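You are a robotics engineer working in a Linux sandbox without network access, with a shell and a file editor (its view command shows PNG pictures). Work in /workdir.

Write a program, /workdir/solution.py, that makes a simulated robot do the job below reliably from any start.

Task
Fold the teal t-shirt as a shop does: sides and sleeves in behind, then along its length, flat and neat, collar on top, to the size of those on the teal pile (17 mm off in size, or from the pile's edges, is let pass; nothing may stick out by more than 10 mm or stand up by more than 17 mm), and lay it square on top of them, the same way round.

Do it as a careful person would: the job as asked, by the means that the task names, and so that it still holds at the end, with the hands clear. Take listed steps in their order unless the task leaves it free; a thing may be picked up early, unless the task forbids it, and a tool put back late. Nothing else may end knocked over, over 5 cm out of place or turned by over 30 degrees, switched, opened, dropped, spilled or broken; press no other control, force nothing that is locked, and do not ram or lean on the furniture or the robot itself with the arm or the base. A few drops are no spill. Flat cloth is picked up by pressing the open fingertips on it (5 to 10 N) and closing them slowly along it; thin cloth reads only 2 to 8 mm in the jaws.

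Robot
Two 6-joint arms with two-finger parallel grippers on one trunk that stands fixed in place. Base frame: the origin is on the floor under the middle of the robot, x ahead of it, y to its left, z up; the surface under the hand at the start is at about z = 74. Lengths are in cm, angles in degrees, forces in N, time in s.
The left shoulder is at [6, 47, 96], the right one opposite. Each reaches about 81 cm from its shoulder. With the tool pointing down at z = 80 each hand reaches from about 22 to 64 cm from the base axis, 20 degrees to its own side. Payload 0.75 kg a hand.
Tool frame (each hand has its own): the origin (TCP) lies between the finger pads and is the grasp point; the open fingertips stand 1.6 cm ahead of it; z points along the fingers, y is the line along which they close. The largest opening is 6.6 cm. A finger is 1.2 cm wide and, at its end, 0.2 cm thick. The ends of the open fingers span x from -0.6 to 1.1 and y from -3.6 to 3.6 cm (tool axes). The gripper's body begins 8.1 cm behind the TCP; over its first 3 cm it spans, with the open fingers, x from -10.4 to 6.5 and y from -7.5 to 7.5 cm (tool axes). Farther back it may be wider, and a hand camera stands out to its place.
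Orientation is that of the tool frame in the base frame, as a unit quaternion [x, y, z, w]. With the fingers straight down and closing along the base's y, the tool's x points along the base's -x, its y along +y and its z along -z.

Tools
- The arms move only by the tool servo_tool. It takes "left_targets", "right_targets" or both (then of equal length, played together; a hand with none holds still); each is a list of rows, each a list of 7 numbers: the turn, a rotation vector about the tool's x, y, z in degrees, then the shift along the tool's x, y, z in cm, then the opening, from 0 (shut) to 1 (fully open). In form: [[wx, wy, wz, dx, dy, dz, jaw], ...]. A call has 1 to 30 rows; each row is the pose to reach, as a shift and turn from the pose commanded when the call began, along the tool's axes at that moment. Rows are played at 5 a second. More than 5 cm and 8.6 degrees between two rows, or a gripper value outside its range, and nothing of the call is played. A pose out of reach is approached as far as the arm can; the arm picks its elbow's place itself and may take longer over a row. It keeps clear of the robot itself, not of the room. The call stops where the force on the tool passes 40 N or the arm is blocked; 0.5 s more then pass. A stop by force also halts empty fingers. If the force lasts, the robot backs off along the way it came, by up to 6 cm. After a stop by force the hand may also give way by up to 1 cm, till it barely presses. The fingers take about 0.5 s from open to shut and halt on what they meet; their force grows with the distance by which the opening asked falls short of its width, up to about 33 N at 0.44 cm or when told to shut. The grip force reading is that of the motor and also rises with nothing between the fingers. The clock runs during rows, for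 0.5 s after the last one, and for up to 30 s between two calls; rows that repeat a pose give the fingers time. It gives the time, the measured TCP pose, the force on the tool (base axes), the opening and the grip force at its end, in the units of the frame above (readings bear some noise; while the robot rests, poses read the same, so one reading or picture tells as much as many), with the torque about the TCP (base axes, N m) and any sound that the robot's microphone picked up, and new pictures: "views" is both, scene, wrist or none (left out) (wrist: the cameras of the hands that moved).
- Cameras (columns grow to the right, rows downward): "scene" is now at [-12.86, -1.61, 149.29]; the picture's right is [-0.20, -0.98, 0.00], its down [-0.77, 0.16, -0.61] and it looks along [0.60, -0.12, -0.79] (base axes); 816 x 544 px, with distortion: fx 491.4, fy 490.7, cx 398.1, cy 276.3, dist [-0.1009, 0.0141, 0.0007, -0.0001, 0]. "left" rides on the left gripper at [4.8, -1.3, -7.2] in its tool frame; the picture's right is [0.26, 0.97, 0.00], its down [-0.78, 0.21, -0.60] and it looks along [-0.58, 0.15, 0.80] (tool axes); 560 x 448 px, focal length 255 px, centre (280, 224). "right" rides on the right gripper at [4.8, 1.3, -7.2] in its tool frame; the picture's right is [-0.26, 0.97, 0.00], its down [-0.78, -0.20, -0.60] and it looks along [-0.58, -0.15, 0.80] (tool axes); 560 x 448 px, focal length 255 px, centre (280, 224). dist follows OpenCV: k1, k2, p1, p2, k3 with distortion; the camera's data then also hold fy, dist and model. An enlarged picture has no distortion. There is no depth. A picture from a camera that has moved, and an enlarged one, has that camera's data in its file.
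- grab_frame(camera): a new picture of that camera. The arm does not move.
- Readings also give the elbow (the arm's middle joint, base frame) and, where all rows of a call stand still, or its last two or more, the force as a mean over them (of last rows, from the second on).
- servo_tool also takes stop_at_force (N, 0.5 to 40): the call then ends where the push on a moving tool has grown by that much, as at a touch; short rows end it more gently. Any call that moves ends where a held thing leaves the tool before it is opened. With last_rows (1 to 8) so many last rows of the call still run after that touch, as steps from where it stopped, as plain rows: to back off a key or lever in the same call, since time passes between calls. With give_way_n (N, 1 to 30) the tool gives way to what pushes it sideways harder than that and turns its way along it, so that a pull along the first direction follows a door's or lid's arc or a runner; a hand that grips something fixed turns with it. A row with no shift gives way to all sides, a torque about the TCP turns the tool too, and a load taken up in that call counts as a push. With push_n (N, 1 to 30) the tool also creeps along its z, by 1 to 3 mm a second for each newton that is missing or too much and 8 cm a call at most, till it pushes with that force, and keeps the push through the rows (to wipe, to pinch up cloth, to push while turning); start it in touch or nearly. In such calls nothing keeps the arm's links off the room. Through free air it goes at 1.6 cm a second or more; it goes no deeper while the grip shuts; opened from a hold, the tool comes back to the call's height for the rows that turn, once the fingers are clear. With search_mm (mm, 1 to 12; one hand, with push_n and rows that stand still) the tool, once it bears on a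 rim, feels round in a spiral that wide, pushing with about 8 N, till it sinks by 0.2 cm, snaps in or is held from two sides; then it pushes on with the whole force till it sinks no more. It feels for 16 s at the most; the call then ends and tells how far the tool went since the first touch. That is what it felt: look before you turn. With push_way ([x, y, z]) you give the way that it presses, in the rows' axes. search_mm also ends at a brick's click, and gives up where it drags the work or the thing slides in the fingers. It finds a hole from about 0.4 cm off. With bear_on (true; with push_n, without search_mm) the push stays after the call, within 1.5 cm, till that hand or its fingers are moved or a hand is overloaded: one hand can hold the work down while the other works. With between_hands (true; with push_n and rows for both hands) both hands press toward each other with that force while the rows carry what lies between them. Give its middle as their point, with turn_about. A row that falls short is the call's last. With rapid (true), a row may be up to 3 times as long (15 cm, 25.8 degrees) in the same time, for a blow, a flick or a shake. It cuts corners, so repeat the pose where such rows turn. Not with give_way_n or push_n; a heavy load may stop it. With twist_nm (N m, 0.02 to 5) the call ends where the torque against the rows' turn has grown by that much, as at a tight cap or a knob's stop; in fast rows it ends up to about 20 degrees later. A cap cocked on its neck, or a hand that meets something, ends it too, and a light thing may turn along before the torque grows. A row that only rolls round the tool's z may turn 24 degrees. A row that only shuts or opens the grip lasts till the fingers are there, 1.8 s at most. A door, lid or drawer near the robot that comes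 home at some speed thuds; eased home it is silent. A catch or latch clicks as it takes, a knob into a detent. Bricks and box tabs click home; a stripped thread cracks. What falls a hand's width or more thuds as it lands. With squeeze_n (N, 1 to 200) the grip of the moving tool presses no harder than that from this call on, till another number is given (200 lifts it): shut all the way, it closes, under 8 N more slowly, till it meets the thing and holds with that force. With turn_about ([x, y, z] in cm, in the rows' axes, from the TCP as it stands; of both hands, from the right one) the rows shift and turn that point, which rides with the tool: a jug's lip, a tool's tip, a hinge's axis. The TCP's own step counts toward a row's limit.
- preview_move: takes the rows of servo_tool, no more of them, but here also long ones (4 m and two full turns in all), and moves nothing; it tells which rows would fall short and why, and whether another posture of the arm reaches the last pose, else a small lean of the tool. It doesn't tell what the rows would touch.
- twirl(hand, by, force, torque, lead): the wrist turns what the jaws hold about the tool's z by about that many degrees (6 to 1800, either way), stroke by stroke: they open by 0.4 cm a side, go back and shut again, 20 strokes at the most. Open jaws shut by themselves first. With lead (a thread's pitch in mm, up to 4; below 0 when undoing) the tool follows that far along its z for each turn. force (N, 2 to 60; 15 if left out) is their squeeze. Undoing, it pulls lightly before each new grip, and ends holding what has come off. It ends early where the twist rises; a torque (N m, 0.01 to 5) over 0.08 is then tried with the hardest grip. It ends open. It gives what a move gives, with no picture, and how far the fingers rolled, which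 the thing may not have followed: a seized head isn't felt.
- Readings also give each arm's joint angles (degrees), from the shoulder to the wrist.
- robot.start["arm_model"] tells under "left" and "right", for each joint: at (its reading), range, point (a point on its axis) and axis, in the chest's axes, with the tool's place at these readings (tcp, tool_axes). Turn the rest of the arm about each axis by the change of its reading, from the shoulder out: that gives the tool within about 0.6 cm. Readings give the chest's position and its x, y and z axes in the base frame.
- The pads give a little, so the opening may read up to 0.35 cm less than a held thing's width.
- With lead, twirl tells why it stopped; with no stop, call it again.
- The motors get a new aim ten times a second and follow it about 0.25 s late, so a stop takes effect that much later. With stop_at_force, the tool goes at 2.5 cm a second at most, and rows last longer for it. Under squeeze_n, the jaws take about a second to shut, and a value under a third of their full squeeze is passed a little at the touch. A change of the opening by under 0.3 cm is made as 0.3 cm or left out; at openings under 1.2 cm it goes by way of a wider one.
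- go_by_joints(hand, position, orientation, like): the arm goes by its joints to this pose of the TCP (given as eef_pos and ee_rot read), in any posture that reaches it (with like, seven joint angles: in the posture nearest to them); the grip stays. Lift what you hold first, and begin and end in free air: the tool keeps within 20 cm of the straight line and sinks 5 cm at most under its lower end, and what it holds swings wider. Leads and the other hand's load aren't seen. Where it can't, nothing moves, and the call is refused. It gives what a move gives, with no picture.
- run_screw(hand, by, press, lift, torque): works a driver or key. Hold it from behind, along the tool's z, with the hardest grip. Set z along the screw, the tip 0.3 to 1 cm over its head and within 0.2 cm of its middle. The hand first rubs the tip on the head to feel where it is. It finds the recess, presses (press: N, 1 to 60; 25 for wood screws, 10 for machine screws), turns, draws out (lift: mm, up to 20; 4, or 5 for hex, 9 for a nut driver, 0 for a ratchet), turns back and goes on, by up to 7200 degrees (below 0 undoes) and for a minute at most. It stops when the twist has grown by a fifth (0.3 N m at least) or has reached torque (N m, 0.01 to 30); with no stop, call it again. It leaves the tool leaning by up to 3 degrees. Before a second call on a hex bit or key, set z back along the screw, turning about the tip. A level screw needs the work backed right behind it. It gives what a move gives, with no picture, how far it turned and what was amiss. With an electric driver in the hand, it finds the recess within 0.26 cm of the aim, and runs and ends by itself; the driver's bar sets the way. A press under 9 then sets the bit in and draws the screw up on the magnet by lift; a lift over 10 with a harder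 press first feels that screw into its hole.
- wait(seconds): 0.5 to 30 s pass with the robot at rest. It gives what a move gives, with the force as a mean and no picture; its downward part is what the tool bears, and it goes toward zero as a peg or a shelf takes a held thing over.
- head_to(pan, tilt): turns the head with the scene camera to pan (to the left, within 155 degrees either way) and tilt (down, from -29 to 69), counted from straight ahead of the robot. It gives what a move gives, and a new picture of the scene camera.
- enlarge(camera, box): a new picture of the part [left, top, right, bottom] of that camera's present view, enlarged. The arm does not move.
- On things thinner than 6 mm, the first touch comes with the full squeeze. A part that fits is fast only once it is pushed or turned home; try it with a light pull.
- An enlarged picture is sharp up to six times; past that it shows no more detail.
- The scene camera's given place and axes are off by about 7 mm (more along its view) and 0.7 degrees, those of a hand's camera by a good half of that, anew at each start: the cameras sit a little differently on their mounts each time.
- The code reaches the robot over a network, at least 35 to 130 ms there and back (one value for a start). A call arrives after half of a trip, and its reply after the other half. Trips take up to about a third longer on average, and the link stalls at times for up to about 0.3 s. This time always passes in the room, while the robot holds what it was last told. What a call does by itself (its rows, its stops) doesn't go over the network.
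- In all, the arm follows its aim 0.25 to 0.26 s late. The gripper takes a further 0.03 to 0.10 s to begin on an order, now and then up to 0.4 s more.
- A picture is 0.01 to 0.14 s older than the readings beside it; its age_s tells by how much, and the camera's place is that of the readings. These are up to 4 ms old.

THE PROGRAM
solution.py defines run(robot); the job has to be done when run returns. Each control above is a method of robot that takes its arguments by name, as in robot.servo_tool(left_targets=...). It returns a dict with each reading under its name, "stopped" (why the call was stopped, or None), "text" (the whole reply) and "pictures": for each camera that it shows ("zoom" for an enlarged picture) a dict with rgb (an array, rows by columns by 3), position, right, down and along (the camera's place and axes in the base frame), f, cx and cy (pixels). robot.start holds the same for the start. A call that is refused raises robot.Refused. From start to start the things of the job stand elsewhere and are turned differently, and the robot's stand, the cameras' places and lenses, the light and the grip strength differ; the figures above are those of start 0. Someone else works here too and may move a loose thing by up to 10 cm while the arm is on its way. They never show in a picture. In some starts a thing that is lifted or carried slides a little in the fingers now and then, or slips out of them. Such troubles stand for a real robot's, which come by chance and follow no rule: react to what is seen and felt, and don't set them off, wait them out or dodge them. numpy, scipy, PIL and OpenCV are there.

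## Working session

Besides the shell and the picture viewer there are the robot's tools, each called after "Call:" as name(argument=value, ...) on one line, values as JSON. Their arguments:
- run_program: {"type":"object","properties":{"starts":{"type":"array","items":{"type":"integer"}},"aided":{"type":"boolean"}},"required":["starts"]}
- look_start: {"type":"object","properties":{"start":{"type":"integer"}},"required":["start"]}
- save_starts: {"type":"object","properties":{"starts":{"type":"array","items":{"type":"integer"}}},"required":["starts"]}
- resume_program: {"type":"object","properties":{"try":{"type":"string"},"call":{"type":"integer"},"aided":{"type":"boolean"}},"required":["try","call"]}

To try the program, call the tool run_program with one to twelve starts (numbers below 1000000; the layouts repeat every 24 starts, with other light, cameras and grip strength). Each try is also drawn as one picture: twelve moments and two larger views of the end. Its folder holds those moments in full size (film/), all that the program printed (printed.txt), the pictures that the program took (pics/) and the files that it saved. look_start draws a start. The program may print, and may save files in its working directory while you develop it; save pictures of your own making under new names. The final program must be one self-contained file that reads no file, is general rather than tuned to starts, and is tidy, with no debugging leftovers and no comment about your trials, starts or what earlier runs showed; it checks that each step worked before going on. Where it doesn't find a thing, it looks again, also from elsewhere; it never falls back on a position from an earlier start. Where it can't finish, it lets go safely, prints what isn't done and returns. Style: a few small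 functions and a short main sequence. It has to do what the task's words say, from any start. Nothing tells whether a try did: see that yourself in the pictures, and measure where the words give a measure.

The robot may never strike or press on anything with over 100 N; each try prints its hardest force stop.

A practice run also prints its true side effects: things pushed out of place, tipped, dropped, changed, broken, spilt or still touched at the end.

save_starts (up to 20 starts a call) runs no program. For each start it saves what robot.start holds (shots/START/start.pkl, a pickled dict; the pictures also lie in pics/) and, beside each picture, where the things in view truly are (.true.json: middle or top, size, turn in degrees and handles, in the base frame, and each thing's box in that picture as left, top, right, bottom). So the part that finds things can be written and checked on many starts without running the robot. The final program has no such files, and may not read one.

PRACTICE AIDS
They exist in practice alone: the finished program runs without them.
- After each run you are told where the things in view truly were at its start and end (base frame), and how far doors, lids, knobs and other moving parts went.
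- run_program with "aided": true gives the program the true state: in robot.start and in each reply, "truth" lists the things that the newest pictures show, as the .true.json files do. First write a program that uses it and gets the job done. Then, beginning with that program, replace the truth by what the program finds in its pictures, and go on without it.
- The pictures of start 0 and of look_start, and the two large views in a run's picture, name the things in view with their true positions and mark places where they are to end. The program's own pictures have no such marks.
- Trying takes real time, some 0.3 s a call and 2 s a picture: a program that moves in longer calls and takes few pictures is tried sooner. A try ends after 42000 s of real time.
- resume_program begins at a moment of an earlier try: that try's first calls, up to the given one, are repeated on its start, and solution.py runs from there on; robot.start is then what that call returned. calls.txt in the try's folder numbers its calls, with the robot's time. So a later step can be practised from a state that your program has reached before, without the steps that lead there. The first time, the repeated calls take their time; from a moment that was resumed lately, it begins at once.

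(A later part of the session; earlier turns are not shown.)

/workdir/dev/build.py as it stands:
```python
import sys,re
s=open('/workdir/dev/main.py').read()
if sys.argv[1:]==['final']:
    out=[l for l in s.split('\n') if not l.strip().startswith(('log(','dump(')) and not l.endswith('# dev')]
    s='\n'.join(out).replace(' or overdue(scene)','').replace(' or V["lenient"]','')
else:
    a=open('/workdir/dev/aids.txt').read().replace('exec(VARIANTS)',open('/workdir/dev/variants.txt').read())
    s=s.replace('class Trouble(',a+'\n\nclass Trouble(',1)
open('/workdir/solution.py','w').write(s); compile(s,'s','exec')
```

```bash
cd /workdir; wc -l dev/main.py dev/main_sidepush.py dev/aids.txt dev/variants.txt dev/dry.py dev/build.py dev/pushsim.py; cat dev/main.py
```

```text
  1026 dev/main.py
  1054 dev/main_sidepush.py
    44 dev/aids.txt
     5 dev/variants.txt
    41 dev/dry.py
     9 dev/build.py
    16 dev/pushsim.py
  2195 total
"""Folds the teal t-shirt as a shop does and lays it square on the teal pile."""
import cv2
import numpy as np
from scipy.ndimage import map_coordinates
from scipy.optimize import least_squares
from scipy.spatial.transform import Rotation

TABLE = 74.0
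SHOULDER = {"left": np.array([6.0, 47.0, 96.0]), "right": np.array([6.0, -47.0, 96.0])}
PARK = {"left": (24, 64, 112), "right": (24, -64, 112)}
HAND, TIP, JAW, REACH, FAST = 20.0, 1.6, 6.6, 58.5, 9.0
SCALE, FAR, NEAR, LEFT, RIGHT = 10, 92, 18, 66, -70
UP = np.array([0.0, 0.0, 1.0])
SIDE = {"left": 1, "right": -1}


class Trouble(Exception):
    """A step did not work out."""


def need(fine, otherwise):
    if not fine:
        raise Trouble(otherwise)


# ---------------------------------------------------------------- geometry

def norm(v):
    return np.linalg.norm(v, axis=-1)


def unit(v):
    return np.asarray(v, float) / (norm(v) + 1e-9)


def way(degrees):
    return np.array([np.cos(np.radians(degrees)), np.sin(np.radians(degrees))])


def angle(v):
    return np.degrees(np.arctan2(v[1], v[0]))


def wrap(degrees, period=360):
    return (degrees + period / 2) % period - period / 2


def at(xy, height):
    return np.array([xy[0], xy[1], TABLE + height])


def turn(axis, degrees):
    return Rotation.from_rotvec(np.asarray(axis, float) * degrees, degrees=True).as_matrix()


def tool(yaw, lean=0.0):
    """Fingers down, closing across the direction yaw and leaning toward it."""
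    return turn(UP, yaw) @ turn([0, -1, 0], lean) @ np.diag([-1.0, 1.0, -1.0])


def bearing(hand, p):
    return angle(np.asarray(p)[:2] - SHOULDER[hand][:2])


def within_reach(hand, tip, R):
    """The pose nearest to the one asked for that the arm reaches, by leaning the tool outward."""
    out = tip - SHOULDER[hand]
    far = min(norm(out), REACH + HAND + TIP - 0.3)
    out = unit(out)
    need = np.arccos(np.clip((far ** 2 + (HAND + TIP) ** 2 - REACH ** 2) / (2 * far * (HAND + TIP)), -1, 1))
    excess = np.arccos(np.clip(out @ R[:, 2], -1, 1)) - need
    if excess > 0:
        R = turn(unit(np.cross(R[:, 2], out)), np.degrees(excess)) @ R
    return SHOULDER[hand] + far * out, R


def leg(hand, start, goal):
    """The poses from one waypoint to the next, as a function of the fraction covered."""
    p, (q, Q) = start[0], within_reach(hand, np.asarray(goal[0], float), goal[1])
    R, Q = turn(UP, -bearing(hand, p)) @ start[1], turn(UP, -bearing(hand, q)) @ Q
    spin = Rotation.from_matrix(R.T @ Q).as_rotvec(degrees=True)

    def pose(t):
        place = p + (q - p) * t
        return *within_reach(hand, place, turn(UP, bearing(hand, place)) @ R @ turn(spin, t)), goal[2]
    return pose


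def give(hand, place, force):
    """How far the soft joints yield to a force on the fingertips."""
    out = np.append(place[:2] - SHOULDER[hand][:2], 0)
    axes = np.array([unit(out), np.cross(UP, unit(out)), UP])
    return axes @ force * [1 / 12, out @ out / 18000, out @ out / 40000] @ axes


def tilted(R, toward, degrees):
    """The orientation with the wrist leaning toward a direction, so that the fingers trail."""
    return turn(np.append(way(toward + 90), 0), degrees) @ R


def pinch_pose(hand, xy, out, tilt=0.0, facing=None, least=0):
    """A reachable orientation that closes nearly along the direction out, and the direction that it gets.

    The fingertips are level but for the tilt, which lowers the one on that side."""
    options = []
    for yaw in bearing(hand, xy) + np.arange(-88, 89, 2):
        closing = out + wrap(yaw + 90 - out, 180)
        for lean in range(least, 46, 2):
            R = tilted(tool(yaw, lean), closing, tilt)
            if norm(at(xy, 0) - (HAND + TIP) * R[:, 2] - SHOULDER[hand]) < REACH - 0.4:
                backward = facing is not None and abs(wrap(closing + facing - yaw)) > 90
                options.append((abs(closing - out) + lean + 4 * max(0, lean - 28), R @ turn(UP, 180 * backward), closing))
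                break
    need(options, "the cloth is out of reach")
    return min(options, key=lambda o: o[0])[1:]


# -------------------------------------------------------------------- arms

class Arms:
    """Moves the fingertips along waypoints (place, orientation, opening) in the base frame."""

    def __init__(self, robot):
        self.robot, self.reply = robot, robot.start
        self.offset = {h: np.zeros(3) for h in SHOULDER}
        self.aim = {h: (*self.pose(h), float(self.opening(h) > 1.5)) for h in SHOULDER}
        self.astray, self.closing = set(), {}

    def pose(self, hand):
        R = Rotation.from_quat(self.reply[hand + "_ee_rot"]).as_matrix()
        return self.reply[hand + "_eef_pos"] + TIP * R[:, 2] + self.offset[hand], R

    def place(self, hand):
        return self.aim[hand][0][:2]

    def opening(self, hand):
        return self.reply[hand + "_opening"]

    def holds(self, hand):
        return self.aim[hand][2] == 0 and self.opening(hand) > 0.06

    def sample(self, paths, step):
        """Rows along the waypoints, each as long as the step and the servo allow."""
        rows, ts, most = [self.aim], np.linspace(0, 1, 41), max(7.6, 1.7 * step)
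        for goals in zip(*paths.values()):
            legs = {h: leg(h, rows[-1][h], goal) for h, goal in zip(paths, goals)}
            cost = np.max([[max(norm(q - TIP * Q[:, 2] - p + TIP * R[:, 2]) / step,
                                np.degrees(Rotation.from_matrix(R.T @ Q).magnitude()) / most)
                            for (p, R, _), (q, Q, _) in zip(poses, poses[1:])]
                           for poses in ([pose(t) for t in ts] for pose in legs.values())], 0)
            spent = np.append(0, np.cumsum(cost + 1e-9))
            for t in np.interp(np.linspace(0, spent[-1], int(np.ceil(spent[-1])) + 1)[1:], spent, ts):
                rows.append({h: pose(t) for h, pose in legs.items()})
        return rows[1:]

    def move(self, paths, step=4.4, **options):
        """Plays the paths together; tells whether they ran to their end."""
        rows = self.sample(paths, step)
        for i in range(0, len(rows), 30):
            targets = {}
            for h in paths:
                p, R, _ = self.aim[h]
                targets[h + "_targets"] = [
                    [*Rotation.from_matrix(R.T @ Q).as_rotvec(degrees=True).tolist(),
                     *(R.T @ (q - TIP * Q[:, 2] - p + TIP * R[:, 2])).tolist(), float(jaw)]
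                    for q, Q, jaw in (row[h] for row in rows[i:i + 30])]
            self.reply = self.robot.servo_tool(**targets, rapid=step > 4.5, **options)
            self.aim.update(rows[i:i + 30][-1])
            log("move", self, paths)
            if self.reply["stopped"] or "short by" in self.reply["text"]:
                missed = any(norm(self.pose(h)[0] - self.aim[h][0]) > 4 for h in paths)
                self.aim.update({h: (*self.pose(h), self.aim[h][2]) for h in paths})
                self.astray.update(paths)
                if self.reply["stopped"] or missed:
                    return False
        return True

    def shifted(self, hand, by, jaw=None):
        p, R, now = self.aim[hand]
        return p + by, R, now if jaw is None else jaw

    def settle(self, *hands):
        """Makes up for the distance by which the hands trail their aims."""
        self.move({h: [self.shifted(h, np.clip(self.aim[h][0] - self.pose(h)[0], -1.5, 1.5))] for h in hands})

    def park(self, *hands):
        """Takes the open hands out of the picture, by the joints where the aim is no longer known."""
        home = {h: (np.array(PARK[h], float), tool(bearing(h, PARK[h])), 1) for h in hands}
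        rise = {h: (at(self.place(h), max(self.aim[h][0][2] - TABLE, 18)), self.aim[h][1], 1) for h in hands}
        self.move({h: [rise[h], home[h]] for h in hands}, step=FAST)
        for h in self.astray & set(hands):
            p, R, _ = home[h]
            try:
                self.reply = self.robot.go_by_joints(hand=h, position=(p - TIP * R[:, 2] - self.offset[h]).tolist(),
                                                     orientation=Rotation.from_matrix(R).as_quat().tolist())
            except self.robot.Refused:
                log("REFUSED park")
                continue
            self.aim[h] = home[h]
            self.astray.discard(h)

    def press(self, poses, force):
        """Sets the fingertips down at each hand's waypoint and presses them on with about that force."""
        self.move({h: [(at(self.place(h), max(self.aim[h][0][2] - TABLE, 14)), self.aim[h][1], jaw),
                       (p + 13 * UP, R, jaw), (p + 8 * UP, R, jaw)] for h, (p, R, jaw) in poses.items()}, step=FAST)
        self.move({h: [(p + height * UP, R, jaw) for height in (4.5, 2.6, 1.8)] for h, (p, R, jaw) in poses.items()})
        soft = {h: give(h, p, UP)[2] for h, (p, _, _) in poses.items()}
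        lag = {h: np.clip(self.pose(h)[0] - self.aim[h][0], [-2, -2, -2], [2, 2, 0.9]) for h in poses}
        self.move({h: [(p - lag[h] - force * soft[h] * UP, R, jaw)] for h, (p, R, jaw) in poses.items()}, step=1.8)
        for _ in range(3):
            lack = {h: force - self.reply[h + "_ft_force"][2] for h in poses}
            light = {h: [self.shifted(h, -(0.2 + min(lack[h], 6) * soft[h]) * UP)] for h in poses if lack[h] > 2.5}
            if light:
                self.move(light)

    def pinch(self, spots, force, opening=4.6, floor=0.0):
        """Pinches the cloth up between fingers that close on each hand's (place, direction)."""
        poses = {}
        for h, (xy, closing) in spots.items():
            R, self.closing[h] = pinch_pose(h, xy, closing)
            poses[h] = at(xy, floor + 0.25 + 1.1 * norm(R[:2, 2])), R, opening / JAW
        self.press(poses, force)
        self.move({h: [self.shifted(h, 0, 0)] for h in spots})
        self.raise_grip({h: pose[0] for h, pose in poses.items()})

    def gather(self, spots, force, opening=4.8, tilt=0.0, floor=0.0, facing=None, leans=None):
        """Takes all layers of an edge: a finger pins each hand's place, the other sweeps in from its direction."""
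        poses, sweep = {}, {}
        for h, (xy, out) in spots.items():
            R, self.closing[h] = pinch_pose(h, xy + way(out) * opening / 2, out, tilt, facing, leans[h] if leans else 0)
            sweep[h] = opening / 2 * np.sign(R[:2, 1] @ way(out))
            poses[h] = at(xy, floor + 0.3 + 1.1 * abs(R[2, 0])) + sweep[h] * R[:, 1], R, opening / JAW
        self.press(poses, force)
        self.move({h: [self.shifted(h, -t * sweep[h] * self.aim[h][1][:, 1] - give(h, self.aim[h][0], 4 * np.append(
            way(self.closing[h]), 0)), opening / JAW * jaw) for t, jaw in ((0.2, 0.9), (0.5, 0.6), (0.8, 0.28), (0.9, 0))]
            for h in spots})
        self.raise_grip({h: at(xy, floor + 0.5) for h, (xy, _) in spots.items()})

    def raise_grip(self, places):
        self.move({h: [(p + height * UP, self.aim[h][1], 0) for height in (1.0, 2.5)] for h, p in places.items()})

    def carry(self, paths, step=4.4):
        """Plays the paths with cloth in the hands, and makes sure that it is still there."""
        need(self.move(paths, step) and all(map(self.holds, paths)), "the cloth slipped out, or an arm was stopped")

    def release(self, *hands, toward=None, stroke=3.0):
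        """Lets go and leaves; a held edge is stroked over in the direction given for its hand."""
        on = {h: np.append(way(toward[h]), 0) if h in (toward or {}) else np.zeros(3) for h in hands}
        self.move({h: [self.shifted(h, by, 0.45) for by in (0, 0.1 * on[h], stroke / 2 * on[h], stroke * on[h] + UP,
                                                          stroke * on[h] + 7 * UP)] for h in hands})
        self.park(*hands)

    def upright(self, hand, xy, spin=0.0, toward=0.0, lean=0.0):
        """The hand's orientation at xy, turned by spin, and leaning toward a direction as far as it may."""
        yaw, ahead = angle(self.aim[hand][1][:2, 1]) - 90 + spin, bearing(hand, xy)
        lean = np.clip(min(norm(xy - SHOULDER[hand][:2]) / 2.2, 2.8 * (xy[0] - 25)), 0, lean)
        return tilted(tool(ahead + np.clip(wrap(yaw - ahead), -145, 145)), toward, lean)


# ------------------------------------------------------------------ camera

def project(picture, points):
    seen = (np.asarray(points, float) - picture["position"]) @ np.array(
        [picture["right"], picture["down"], picture["along"]]).T
    x, y = seen[..., 0] / seen[..., 2], seen[..., 1] / seen[..., 2]
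    k1, k2 = picture.get("dist", (0, 0))[:2]
    r = x * x + y * y
    gain = picture["f"] * (1 + k1 * r + k2 * r * r)
    return np.stack([gain * x + picture["cx"], gain * y + picture["cy"]], -1)


def corrected(picture, error):
    axes = np.array([picture["right"], picture["down"], picture["along"]])
    right, down, along = Rotation.from_rotvec(error[:3], degrees=True).as_matrix() @ axes
    return dict(picture, position=picture["position"] + error[3:6] @ axes, right=right, down=down, along=along)


def teal(rgb):
    r, g, b = cv2.GaussianBlur(rgb, (3, 3), 0).astype(np.float32).transpose(2, 0, 1)
    return ((g + b) * 0.39 - r > 4) & (b > 0.7 * g) & (b < 1.25 * g)


def to_table(pixels):
    return np.array([FAR, LEFT]) - np.asarray(pixels, float)[..., ::-1] / SCALE


def to_map(xy):
    return (np.array([FAR, LEFT]) - np.asarray(xy, float))[..., ::-1] * SCALE


FINGER = np.array([(0, 3.35, 0), (0, 3.45, 0)] + [(x, y, -5) for x in (-2.7, 0.9) for y in (3.35, 5.7)])


def find_fingers(picture, middle, R):
    """How clearly the two dark wedges of the open fingers show, and the pixel half way between their tips."""
    light = np.log(np.maximum(picture["rgb"].max(2), 150 * teal(picture["rgb"])) + 10, dtype=np.float32)
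    shape, near = np.zeros((2, *light.shape), np.uint8)
    for side in (-1, 1):
        corners = np.int32(project(picture, middle + (FINGER * [1, side, 1]) @ R.T).round())
        cv2.fillConvexPoly(shape, cv2.convexHull(corners), 1)
        cv2.circle(near, corners[0], int(picture["f"] / 60), 1, -1)
    near &= cv2.dilate(shape, np.ones((19, 19)))
    x, y, w, h = cv2.boundingRect(near)
    kernel = np.float32((near > shape) / np.sum(near > shape) - (near & shape) / np.sum(near & shape))
    _, contrast, _, place = cv2.minMaxLoc(cv2.matchTemplate(light, kernel[y:y + h, x:x + w], cv2.TM_CCORR))
    return contrast, *(project(picture, middle) + place - [x, y])


class Eye:
    """The head camera, matched to the arms by looking at their fingertips."""

    def __init__(self, robot):
        self.robot, self.error, self.pan = robot, np.zeros(12), None
        self.turn_to(0)

    def turn_to(self, pan):
        if pan != self.pan:
            self.pan, self.scene = pan, self.robot.head_to(pan=pan, tilt=50)["pictures"]["scene"]

    def picture(self, points):
        """An enlarged picture that takes in these points."""
< truncated lines 331-729 >
...t, 54), tool(bearing("left", start), 45), 0
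    low = end - 8 * unit(np.subtract(end, start))
    arms.carry({"left": [arms.shifted("left", 12 * UP), top, top]})
    arms.carry({"left": [(at(low, 6), tool(bearing("left", low), 10), 0), (at(end, 2.5), tool(bearing("left", end)), 0)]})


def lay(arms, top, end, height, span, drop):
    """Lets the shirt hang between both hands and lays it down toward the robot, its other face up.

    Top and end are the right hand's x and y, and the direction to the left hand."""
    top, end, was = np.array(top, float), np.array(end, float), angle(arms.place("left") - arms.place("right"))
    log("span", span, norm(arms.place("left") - arms.place("right")))

    def pose(hand, t, z):
        *right, line = top + t * (end - top)
        xy = right + span * way(line) * (hand == "left")
        return at(xy, z), arms.upright(hand, xy, wrap(line - was), line + 90, 18), 0

    up = {h: [arms.shifted(h, 10 * UP)] + 2 * [pose(h, 0, height)] for h in SIDE}
    down = {h: [pose(h, 0.04, height - drop), pose(h, 0.86, 4.5), pose(h, 1, 1.5)] for h in SIDE}
    arms.carry(up)
    arms.carry(down, 3.6)


def make_room(scene):
    """Draws the shirt out on the left of the table and slides the pile aside; returns the shirt's free end."""
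    arms = scene.arms
    if scene.height > PILE:
        scene.take(arms.pinch, {"left": (scene.pile(-2, -7), 0)}, floor=PILE + 0.6)
        scene.height = PILE
    else:
        outline = scene.look()
        scene.take(arms.pinch, {"left": end_of(outline, "left", -norm(outline - SHOULDER["left"][:2]))})
    drag(arms, (62, 50), (31, 10))
    arms.release("left")
    scene.look()
    slide_pile(scene, ASIDE, 2.5, 8)
    outline = scene.look()
    return end_of(outline, "left", norm(outline - [31, 10]))


def spread(scene):
    """Stretches the shirt from a sleeve to the opposite hem corner, then lays it flat by its far side."""
    arms = scene.arms
    if scene.height > PILE or scene.pile is scene.home or norm(scene.pile.origin - ASIDE.origin) > 6:
        spot = make_room(scene)
    else:
        outline = scene.look()
        spot = end_of(outline, "left", outline[:, 0] - 20 * (outline[:, 1] < 8))
    scene.take(arms.pinch, {"left": spot})
    drag(arms, (33, -3), (52, 50))
    outline = scene.look()
    scene.take(arms.pinch, {"right": end_of(outline, "right", norm(outline - [52, 50]))})
    lay(arms, (62, -1, 90), (29, 0, 86), 36, norm(arms.place("left") - arms.place("right")) + 2, 0)
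    arms.release("left")
    yoke, share = match(scene.look(), YOKE | SLEEVE, Frame((50, 37), 41), 11, 12)
    log("diag", yoke.origin, yoke.heading, share)
    need(share > 0.7 and yoke.heading > 29, "the shirt does not open")
    scene.take(arms.pinch, {"left": (yoke(12, -4.8), yoke.heading - 90)})
    turn_over(arms)


def turn_over(arms):
    """Lays the shirt, which is held by a shoulder and a hem corner, on its other face."""
    gap = norm(arms.place("left") - arms.place("right"))
    lay(arms, (65, -3, 73), (27.5, 2, 81), 42, min(max(gap + 1, 35), gap + 5), 3)
    arms.release(*SIDE)


# ----------------------------------------------------------------- folding

FOLD, HEM = 8.8, np.array([13.5, -41.6])


def fold_over(arms, goals, toward, lean, floor):
    """Carries what each hand holds over an arch to its (place, spin, height of the arch)."""
    paths = {h: [] for h in goals}
    for h, (goal, spin, arch) in goals.items():
        for degrees in (40, 90, 135, 180):
            t = (1 - way(degrees)[0]) / 2
            xy = arms.place(h) + (goal - arms.place(h)) * t
            height = max(2.5 * (degrees < 90), arch * way(degrees)[1] + (floor + 0.6) * t)
            paths[h].append((at(xy, height), arms.upright(h, xy, spin * t, toward, lean * t), 0))
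    arms.carry(paths, 2.8)
    arms.settle(*goals)


def fold_first_side(scene, shirt):
    """Hangs the shirt by the line of its fold, so that the side falls in behind, and lays it face down."""
    arms, top, low, span = scene.arms, shirt.top, shirt.low, V["span"]
    scene.take(arms.gather, {"right": (low(HEM), low.heading - 90)})
    scene.take(arms.pinch, {"left": (top(8.9, -3.9), top.heading - 90)})
    lay(arms, (65, -3, 72), (26, 1, 78.5), 41, span, 5)
    skew = wrap(arms.closing["right"] - low.heading + 90)
    fold_over(arms, {"right": (arms.place("left") - span * way(93.5), 2 * skew, 4.5)}, 0, 10, 0.6)
    arms.release(*SIDE, toward={"left": 180, "right": 0})


def fold_second_side(scene, shirt):
    """Folds the far hem corner and sleeve over a line that lies the pile's width from the first fold."""
    arms, low, sleeve = scene.arms, shirt.low, shirt.sleeve
    body, rows = Frame(shirt.top.origin, angle(shirt.top.origin - low(0, -43.5))), np.arange(-40, -7)
    first = np.polyfit(rows, -breadth(body.local(shirt.outline), -1, rows), 1)
    shoulder, hem = (body(max(np.polyval(first, v) + WIDTH - 0.8, least), v) for v, least in ((-8, 8.3), (-40, 7)))
    line = Frame(shoulder, angle(shoulder - hem))
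    log("first fold", np.polyval(first, [-8, -40]), breadth(body.local(shirt.outline), -1, rows[::3]).round(1))
    scene.take(arms.gather, {"right": (low(HEM + [V["less"], 0]), low.heading - 90),
                             "left": (sleeve(V["cuff"]), line.heading - 90 + V["out"])})
    goals = {}
    for h in SIDE:
        u, v = line.local(arms.place(h))
        spin = np.clip(2 * wrap(line.heading - 90 - arms.closing[h]), -90, 90)
        goals[h] = line(V["short"][h == "left"] - u, v - V["down"] * (h == "left")), spin, min(u + 1, V["arch"])
    close_up(scene, line(0, -12), "held", 1.0)  # dev
    fold_over(arms, goals, line.heading + 90, 25, 1.0)
    wrist_left(scene)  # dev
    arms.release(*SIDE, toward=dict.fromkeys(SIDE, line.heading + 90))
    return line.heading


def fold_sides(scene):
    """Folds both sides in behind, turning the shirt over where it lies the wrong way up or untidily."""
    folded = False
    for _ in range(6):
        outline = scene.look()
        shirt = FlatShirt(scene.view, outline)
        need(shirt.spread, "the shirt does not lie flat")
        if shirt.face_up:
            fold_first_side(scene, shirt)
        elif folded and shirt.neat:
            heading = fold_second_side(scene, shirt)
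            strip = Strip(scene.look(0.6), heading)
            close_up(scene, strip.frame(0, -21), "strip", 1.35)  # dev
            need(strip.neat or V["lenient"], "the sides are not folded neatly")
            return strip
        else:
            scene.take(scene.arms.pinch, {"right": (shirt.low(14.3, -41.5), shirt.low.heading - 90),
                                          "left": (shirt.top(12, -4.8), shirt.top.heading - 90)})
            turn_over(scene.arms)
        folded = shirt.face_up
    raise Trouble("the sides do not fold")


# ----------------------------------------------------------- onto the pile

OVERHANG = 37.4


def line_up(scene, strip):
    """Slides the strip under open fingertips into line with the station, and the pile up to its hem."""
    arms, start = scene.arms, strip.frame
    goal, poses, paths = Frame(STATION(0.3, -17 - strip.length), STATION.heading + 180), {}, {}
    spots = {"left": (0, -3.6), "right": (0, 5 - strip.length)}
    for h, spot in spots.items():
        R, _ = pinch_pose(h, max(start(spot), goal(spot), key=lambda xy: norm(xy - SHOULDER[h][:2])), start.heading - 90)
        poses[h] = at(start(spot), 0.25 + 1.1 * norm(R[:2, 2])), R, 0.5
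    arms.press(poses, 7)
    for h, spot in spots.items():
        by = np.append(goal(spot) - start(spot), 0)
        lag = give(h, poses[h][0], 5 * unit(by)) + np.append(0.2 * SIDE[h] * way(goal.heading), 0)
        R = turn(UP, goal.heading - start.heading) @ poses[h][1]
        paths[h] = [(arms.aim[h][0] + by + then, R, 0.5) for then in (lag, 2 * UP, 7 * UP)]
    arms.move({h: path[:1] for h, path in paths.items()}, step=2)
    arms.move({h: path[1:] for h, path in paths.items()})
    arms.park(*SIDE)
    strip = Strip(scene.look(0.6), goal.heading)
    need(strip.length > 40.5 and norm(strip.frame.origin - goal.origin) < 4, "the shirt does not slide")
    slide_pile(scene, STATION, 1.2, 3.5)
    close_up(scene, scene.pile(0, -10), "station", 1.3)  # dev
    return strip


def take_edges(scene, frame, spots, leans, floor):
    """Gathers both side edges of the strip, each at its hand's (distance from the middle, place along it)."""
    spots = {h: (frame(SIDE[h] * (u - 2.7), v), frame.heading - 90 * SIDE[h]) for h, (u, v) in spots.items()}
    scene.take(scene.arms.gather, spots, tilt=-1, floor=floor, facing=-90, leans=leans)
    log("held at", {h: frame.local(scene.arms.pose(h)[0][:2]) for h in SIDE})


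def draw_hem_onto_pile(scene, strip):
    """Draws the hem end so far onto the pile that the rest, folded over, will just cover it."""
    arms, pile, frame, back = scene.arms, scene.pile, strip.frame, scene.pile.heading + 180
    edge = {h: np.median(breadth(strip.local, side, np.arange(2, 6) - strip.length)) for h, side in SIDE.items()}
    take_edges(scene, frame, {h: (edge[h], 2.6 - strip.length) for h in SIDE}, dict.fromkeys(SIDE, 16), 0)
    held, end = {h: arms.aim[h][1] for h in SIDE}, strip.length - OVERHANG - 2.6

    def paths(*stops):
        return {h: [(at(Frame(xy, heading)(side * (edge[h] - 1.9), 0), PILE + height),
                     tilted(turn(UP, wrap(heading - frame.heading)) @ held[h], heading - 90 * side, 10), 0)
                    for xy, heading, height in stops] for h, side in SIDE.items()}

    arms.carry(paths((frame(0, 0.6 - strip.length), frame.heading, 5), (pile(0, -11), back, 6),
                     (pile(0, end - 8), back, 4.5)), 2.6)
    tail, rows = Frame(pile.origin, back).local(scene.look_at_both()), np.arange(25, 34)
    off = np.median(breadth(tail, 1, rows) - breadth(tail, -1, rows)) / 2
    back += np.clip(np.degrees(off / (21 + end)), -6, 6)
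    log("tail off", off)
    arms.carry(paths((pile(0, end - 4.5), back, 3.2), (pile(0, end), back, 1.6)), 2.2)
    arms.settle(*SIDE)
    arms.release(*SIDE, toward={h: back - 90 * side for h, side in SIDE.items()})


def side_hold(out, side, pitch, roll):
    """A hand at the side edge of a strip: fingers pitched down and inward, and rolled as the held end turns over."""
    return tilted(tool(out - 90), out, 90 - pitch) @ turn(UP, -side * roll)


def fold_collar_over(scene, strip):
    """Takes both shoulders and folds the collar half over the hem half, face up."""
    arms, pile, back, half = scene.arms, scene.pile, scene.pile.heading + 180, strip.width / 2 - 0.15
    outline = scene.look_at_both()
    close_up(scene, pile(0, -12), "drawn", 1.3)  # dev
    local = Frame(pile.origin, back).local(outline)
    yoke, share = refit(outline, Frame(pile(0, -rim(local, np.arange(-7, 8)).max()), back), *strip.collar_end())
    log("yoke", pile.local(yoke.origin), yoke.heading - back, share.mean())
    need(share.mean() > 0.7 and norm(pile.local(yoke.origin) + [0, OVERHANG]) < 4.5, "the hem did not come onto the pile")
    depths, ends = np.arange(6.25, 9.1, 0.25), {"left": 13.2, "right": 12.5}
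    far = {"left": [norm(pile(1.2 - half, ends["left"] - v) - SHOULDER["left"][:2]) > 74.4 for v in depths[:-1]],
           "right": [norm(yoke(-half, -v) - SHOULDER["right"][:2]) > 71.3 for v in depths[:-1]]}
    depth = {h: depths[sum(far[h])] for h in SIDE}
    log("depth", depth)
    take_edges(scene, yoke, {h: (half, -depth[h]) for h in SIDE}, {"left": 0, "right": 26}, 0.2)

    def pose(h, ahead, height, inset, pitch, lean, roll):
        side = SIDE[h]
        R = tilted(side_hold(back - 90 * side, side, pitch + lean / 2 * (side > 0), roll), back, lean * (side < 0))
        return at(pile(side * (inset - half), ahead), PILE + height), R, 0

    def path(h):
        start, end, short = depth[h] - OVERHANG, ends[h] - depth[h], 11 * (h == "right")
        k = V["peel"]
        return [pose(h, start + 1.5, 1 + 0.3 * k, 2.1, 78, 0, 20), pose(h, start + 5, 4.5 + 0.7 * k, 1.8, 66, 0, 60),
                pose(h, start + 12, 6.5 + k, 1.5, 60, 5, 95), pose(h, -10, 7.5 + k, 1.3, 58, 12, 125),
                pose(h, -2, 7 + 0.7 * k, 1.2, 60, 22, 150 - short / 2),
                pose(h, end - 1.5, 5.5, 1.1, 64, 30, 170 - short), pose(h, end, 2.4, 1.1, 66, 34, 180 - short)]

    arms.carry({h: path(h) for h in SIDE}, 2.5)
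    scene.height = LADEN
    arms.settle(*SIDE)
    arms.release(*SIDE, toward={h: back - 90 * side for h, side in SIDE.items()}, stroke=2.6)


def pat_fold(scene):
    """Presses the corners of the fold flat."""
    arms, pile = scene.arms, scene.pile
    for u in (7, -7):
        R, _ = pinch_pose("right", pile(u, -9.3), pile.heading - 90)
        arms.press({"right": (at(pile(u, -9.3), PILE + 1.2), R, 0.4)}, 9)
        arms.move({"right": [arms.shifted("right", 6 * UP)]})
    arms.park("right")


def check_result(scene):
    """Makes sure that the shirt lies on the pile with nothing hanging out."""
    outline = scene.look_at_both()
    verdict(scene, outline)  # dev


# -------------------------------------------------------------------- main

ATTEMPTS, PATIENCE = 16, 900


def let_go(arms):
    """Puts down on the table whatever the hands still hold, and clears them away."""
    for hand, other, xy in (("right", "left", (38, 12)), ("left", "right", (42, 28))):
        if arms.holds(hand) and not arms.holds(other) and arms.aim[hand][0][2] > TABLE + 10:
            arms.move({hand: [(at(xy, 9), tool(bearing(hand, xy)), 0)]})
        if norm(arms.place(hand) - PARK[hand][:2]) > 5:
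            arms.release(hand)


def fold_shirt(scene):
    """Tries from the start till the shirt lies folded on the pile; tells what kept it from that otherwise."""
    for _ in range(ATTEMPTS):
        try:
            spread(scene)
            strip = line_up(scene, fold_sides(scene))
            draw_hem_onto_pile(scene, strip)
            fold_collar_over(scene, strip)
            check_result(scene)  # dev
            pat_fold(scene)
            return check_result(scene)
        except (Trouble, scene.arms.robot.Refused) as trouble:
            log("TROUBLE", trouble)
            let_go(scene.arms)
            undone = f"The shirt is not folded onto the pile: {trouble}."
        if scene.arms.reply["time"] > PATIENCE or overdue(scene):
            break
    return undone


def run(robot):
    arms = Arms(robot)
    try:
        arms.park(*SIDE)
        scene = Scene(robot, arms)
        undone = fold_shirt(scene)
        print(undone or "The shirt lies folded on the pile.")
        side_view(scene)  # dev
        if V["home"] and not undone: turn_pile_back(scene); scene.find_pile(scene.pile); verdict(scene, scene.look_at_both()); side_view(scene)  # dev
        slide_pile(scene, scene.home, 2.5, 17)
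        verdict(scene, scene.look_at_both())  # dev
        top_view(scene)  # dev
    except (Trouble, robot.Refused) as trouble:
        let_go(arms)
        print(f"Not done: {trouble}.")
```

```bash
cd /workdir; cat dev/aids.txt; cat dev/variants.txt; cat dev/build.py
```

```text
import os, pickle, time, inspect
START = int(os.getcwd().split('start')[-1].split('_')[0]) if 'start' in os.getcwd() else -1
T0 = time.time(); LOG = open('log.txt', 'w'); N = [0]; NOW = [0]
np.set_printoptions(suppress=True, linewidth=200, precision=2)
def log(*a):
    if a and isinstance(a[0], str) and a[0] == 'move':
        arms = a[1]; r = arms.reply; s = f"  t={r['time']:.1f}"; NOW[0] = r['time']
        for h in a[2]:
            p, R = arms.pose(h); q, Q, j = arms.aim[h]
            s += f" | {h[0]} {np.round(q-[0,0,74],1)} e{np.round(p-q,1)} lean{np.degrees(np.arccos(np.clip(-Q[2,2],-1,1))):.0f} F{np.round(r[h+'_ft_force']).astype(int)} T{np.round(r[h+'_ft_torque'],2)} o{r[h+'_opening']:.2f} g{r[h+'_gripper_force']:.0f}"
        extra = [l for l in r['text'].split('\n') if not l.startswith(('time', 'left_', 'right_', 'chest', 'head', 'left joints', 'right joints'))]
        print(s, *extra, file=LOG, flush=True)
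    else: print(f'[{time.time()-T0:.0f}|{NOW[0]:.0f}]', *a, file=LOG, flush=True)
def dump(tag, *a):
    N[0] += 1; name = f'{N[0]:02d}_{tag}'
    if isinstance(a[0], np.ndarray) and a[0].ndim == 3:
        cv2.imwrite(name + '.png', a[0][..., ::-1]); a = a[1:]
    pickle.dump(a, open(name + '.pkl', 'wb')); return name
def truth(rep, name='teal t-shirt'):
    ts = [t for t in rep.get('truth', []) if (t['name'] == name if name != 'folded' else name in t['name'])]
    return max(ts, key=lambda t: t.get('centre', [0, 0, 0])[2]) if ts else None
def note(scene):
    tag = inspect.stack()[2].function; t = truth(scene.eye.reply)
    log('look', dump(tag, scene.view, scene.shirt, t, scene.pile.origin, scene.pile.heading, truth(scene.eye.reply, 'folded')), 'area', round(area(scene.shirt)), 'top_z', t and t['top_z'])
def close_up(scene, c, tag, r=1):
    p = scene.eye.picture([at(c + [a * r, b * r], z) for a in (-16, 16) for b in (-18, 18) for z in (0, 6)]); t = truth(scene.eye.reply); P = scene.pile; f = truth(scene.eye.reply, 'folded')
    name = dump('z_' + tag, p['rgb'], {k: v for k, v in p.items() if k != 'rgb'}, t, P.origin, P.heading, f)
    if f: log(name, 'true pile', f['centre'], f['yaw'] + 90, 'seen', P.origin, P.heading)
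    if t and tag in ('strip', 'one'): log(name, 'top_z', t['top_z'])
    elif t and tag != 'held': log(name, 'TRUE', t['top_z'], P.local(np.array(t['corners'])[:, :2]).round(1).tolist(), P.local(np.array(t['neck'][:2])), P.local(np.array(t['own_corners'])[:, :2]).round(1).tolist())
def verdict(scene, outline): close_up(scene, scene.pile.origin, 'laid', .9)
def wrist_picture(scene, tag):
    p = scene.arms.robot.grab_frame(camera='right')['pictures']['right']; P = scene.pile
    dump('w_' + tag, p['rgb'], {k: v for k, v in p.items() if k != 'rgb'}, P.origin, P.heading); scene.arms.park('right')
def wrist_left(scene):
    dump('w_left', scene.arms.robot.grab_frame(camera='left')['pictures']['left']['rgb'])
def side_view(scene):
    xy = scene.pile.origin + [0, -25]; R = tool(88, 42)
    scene.arms.move({'right': [(at(xy, 18), R, 1)]}, step=FAST); scene.arms.move({'right': [(at(xy, 10), R, 1)] * 2}); wrist_picture(scene, 'side')
def top_view(scene):
    c = scene.pile.origin; b = bearing('right', c); R = tool(b, -8); xy = c - 3 * way(b)
    scene.arms.move({'right': [(at(xy, 32), R, 1)] * 2}, step=FAST); wrist_picture(scene, 'top')
def overdue(scene): return time.time() - T0 > V['real']
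exec(VARIANTS)
V = dict(span=39.5, less=0.5, cuff=(21.2, -12.2), out=0, short=(1, 1), down=0, arch=5.5, peel=3.5, home=0, lenient=True, real=9000)
Q = open('/workdir/dev/queue.txt').read().strip().split('\n')
if 'dry' not in os.getcwd(): open('/workdir/dev/queue.txt', 'w').write('\n'.join(Q[1:]))
V.update(eval('dict(' + Q[0] + ')'))
log('variant', V)
import sys,re
s=open('/workdir/dev/main.py').read()
if sys.argv[1:]==['final']:
    out=[l for l in s.split('\n') if not l.strip().startswith(('log(','dump(')) and not l.endswith('# dev')]
    s='\n'.join(out).replace(' or overdue(scene)','').replace(' or V["lenient"]','')
else:
    a=open('/workdir/dev/aids.txt').read().replace('exec(VARIANTS)',open('/workdir/dev/variants.txt').read())
    s=s.replace('class Trouble(',a+'\n\nclass Trouble(',1)
open('/workdir/solution.py','w').write(s); compile(s,'s','exec')
```

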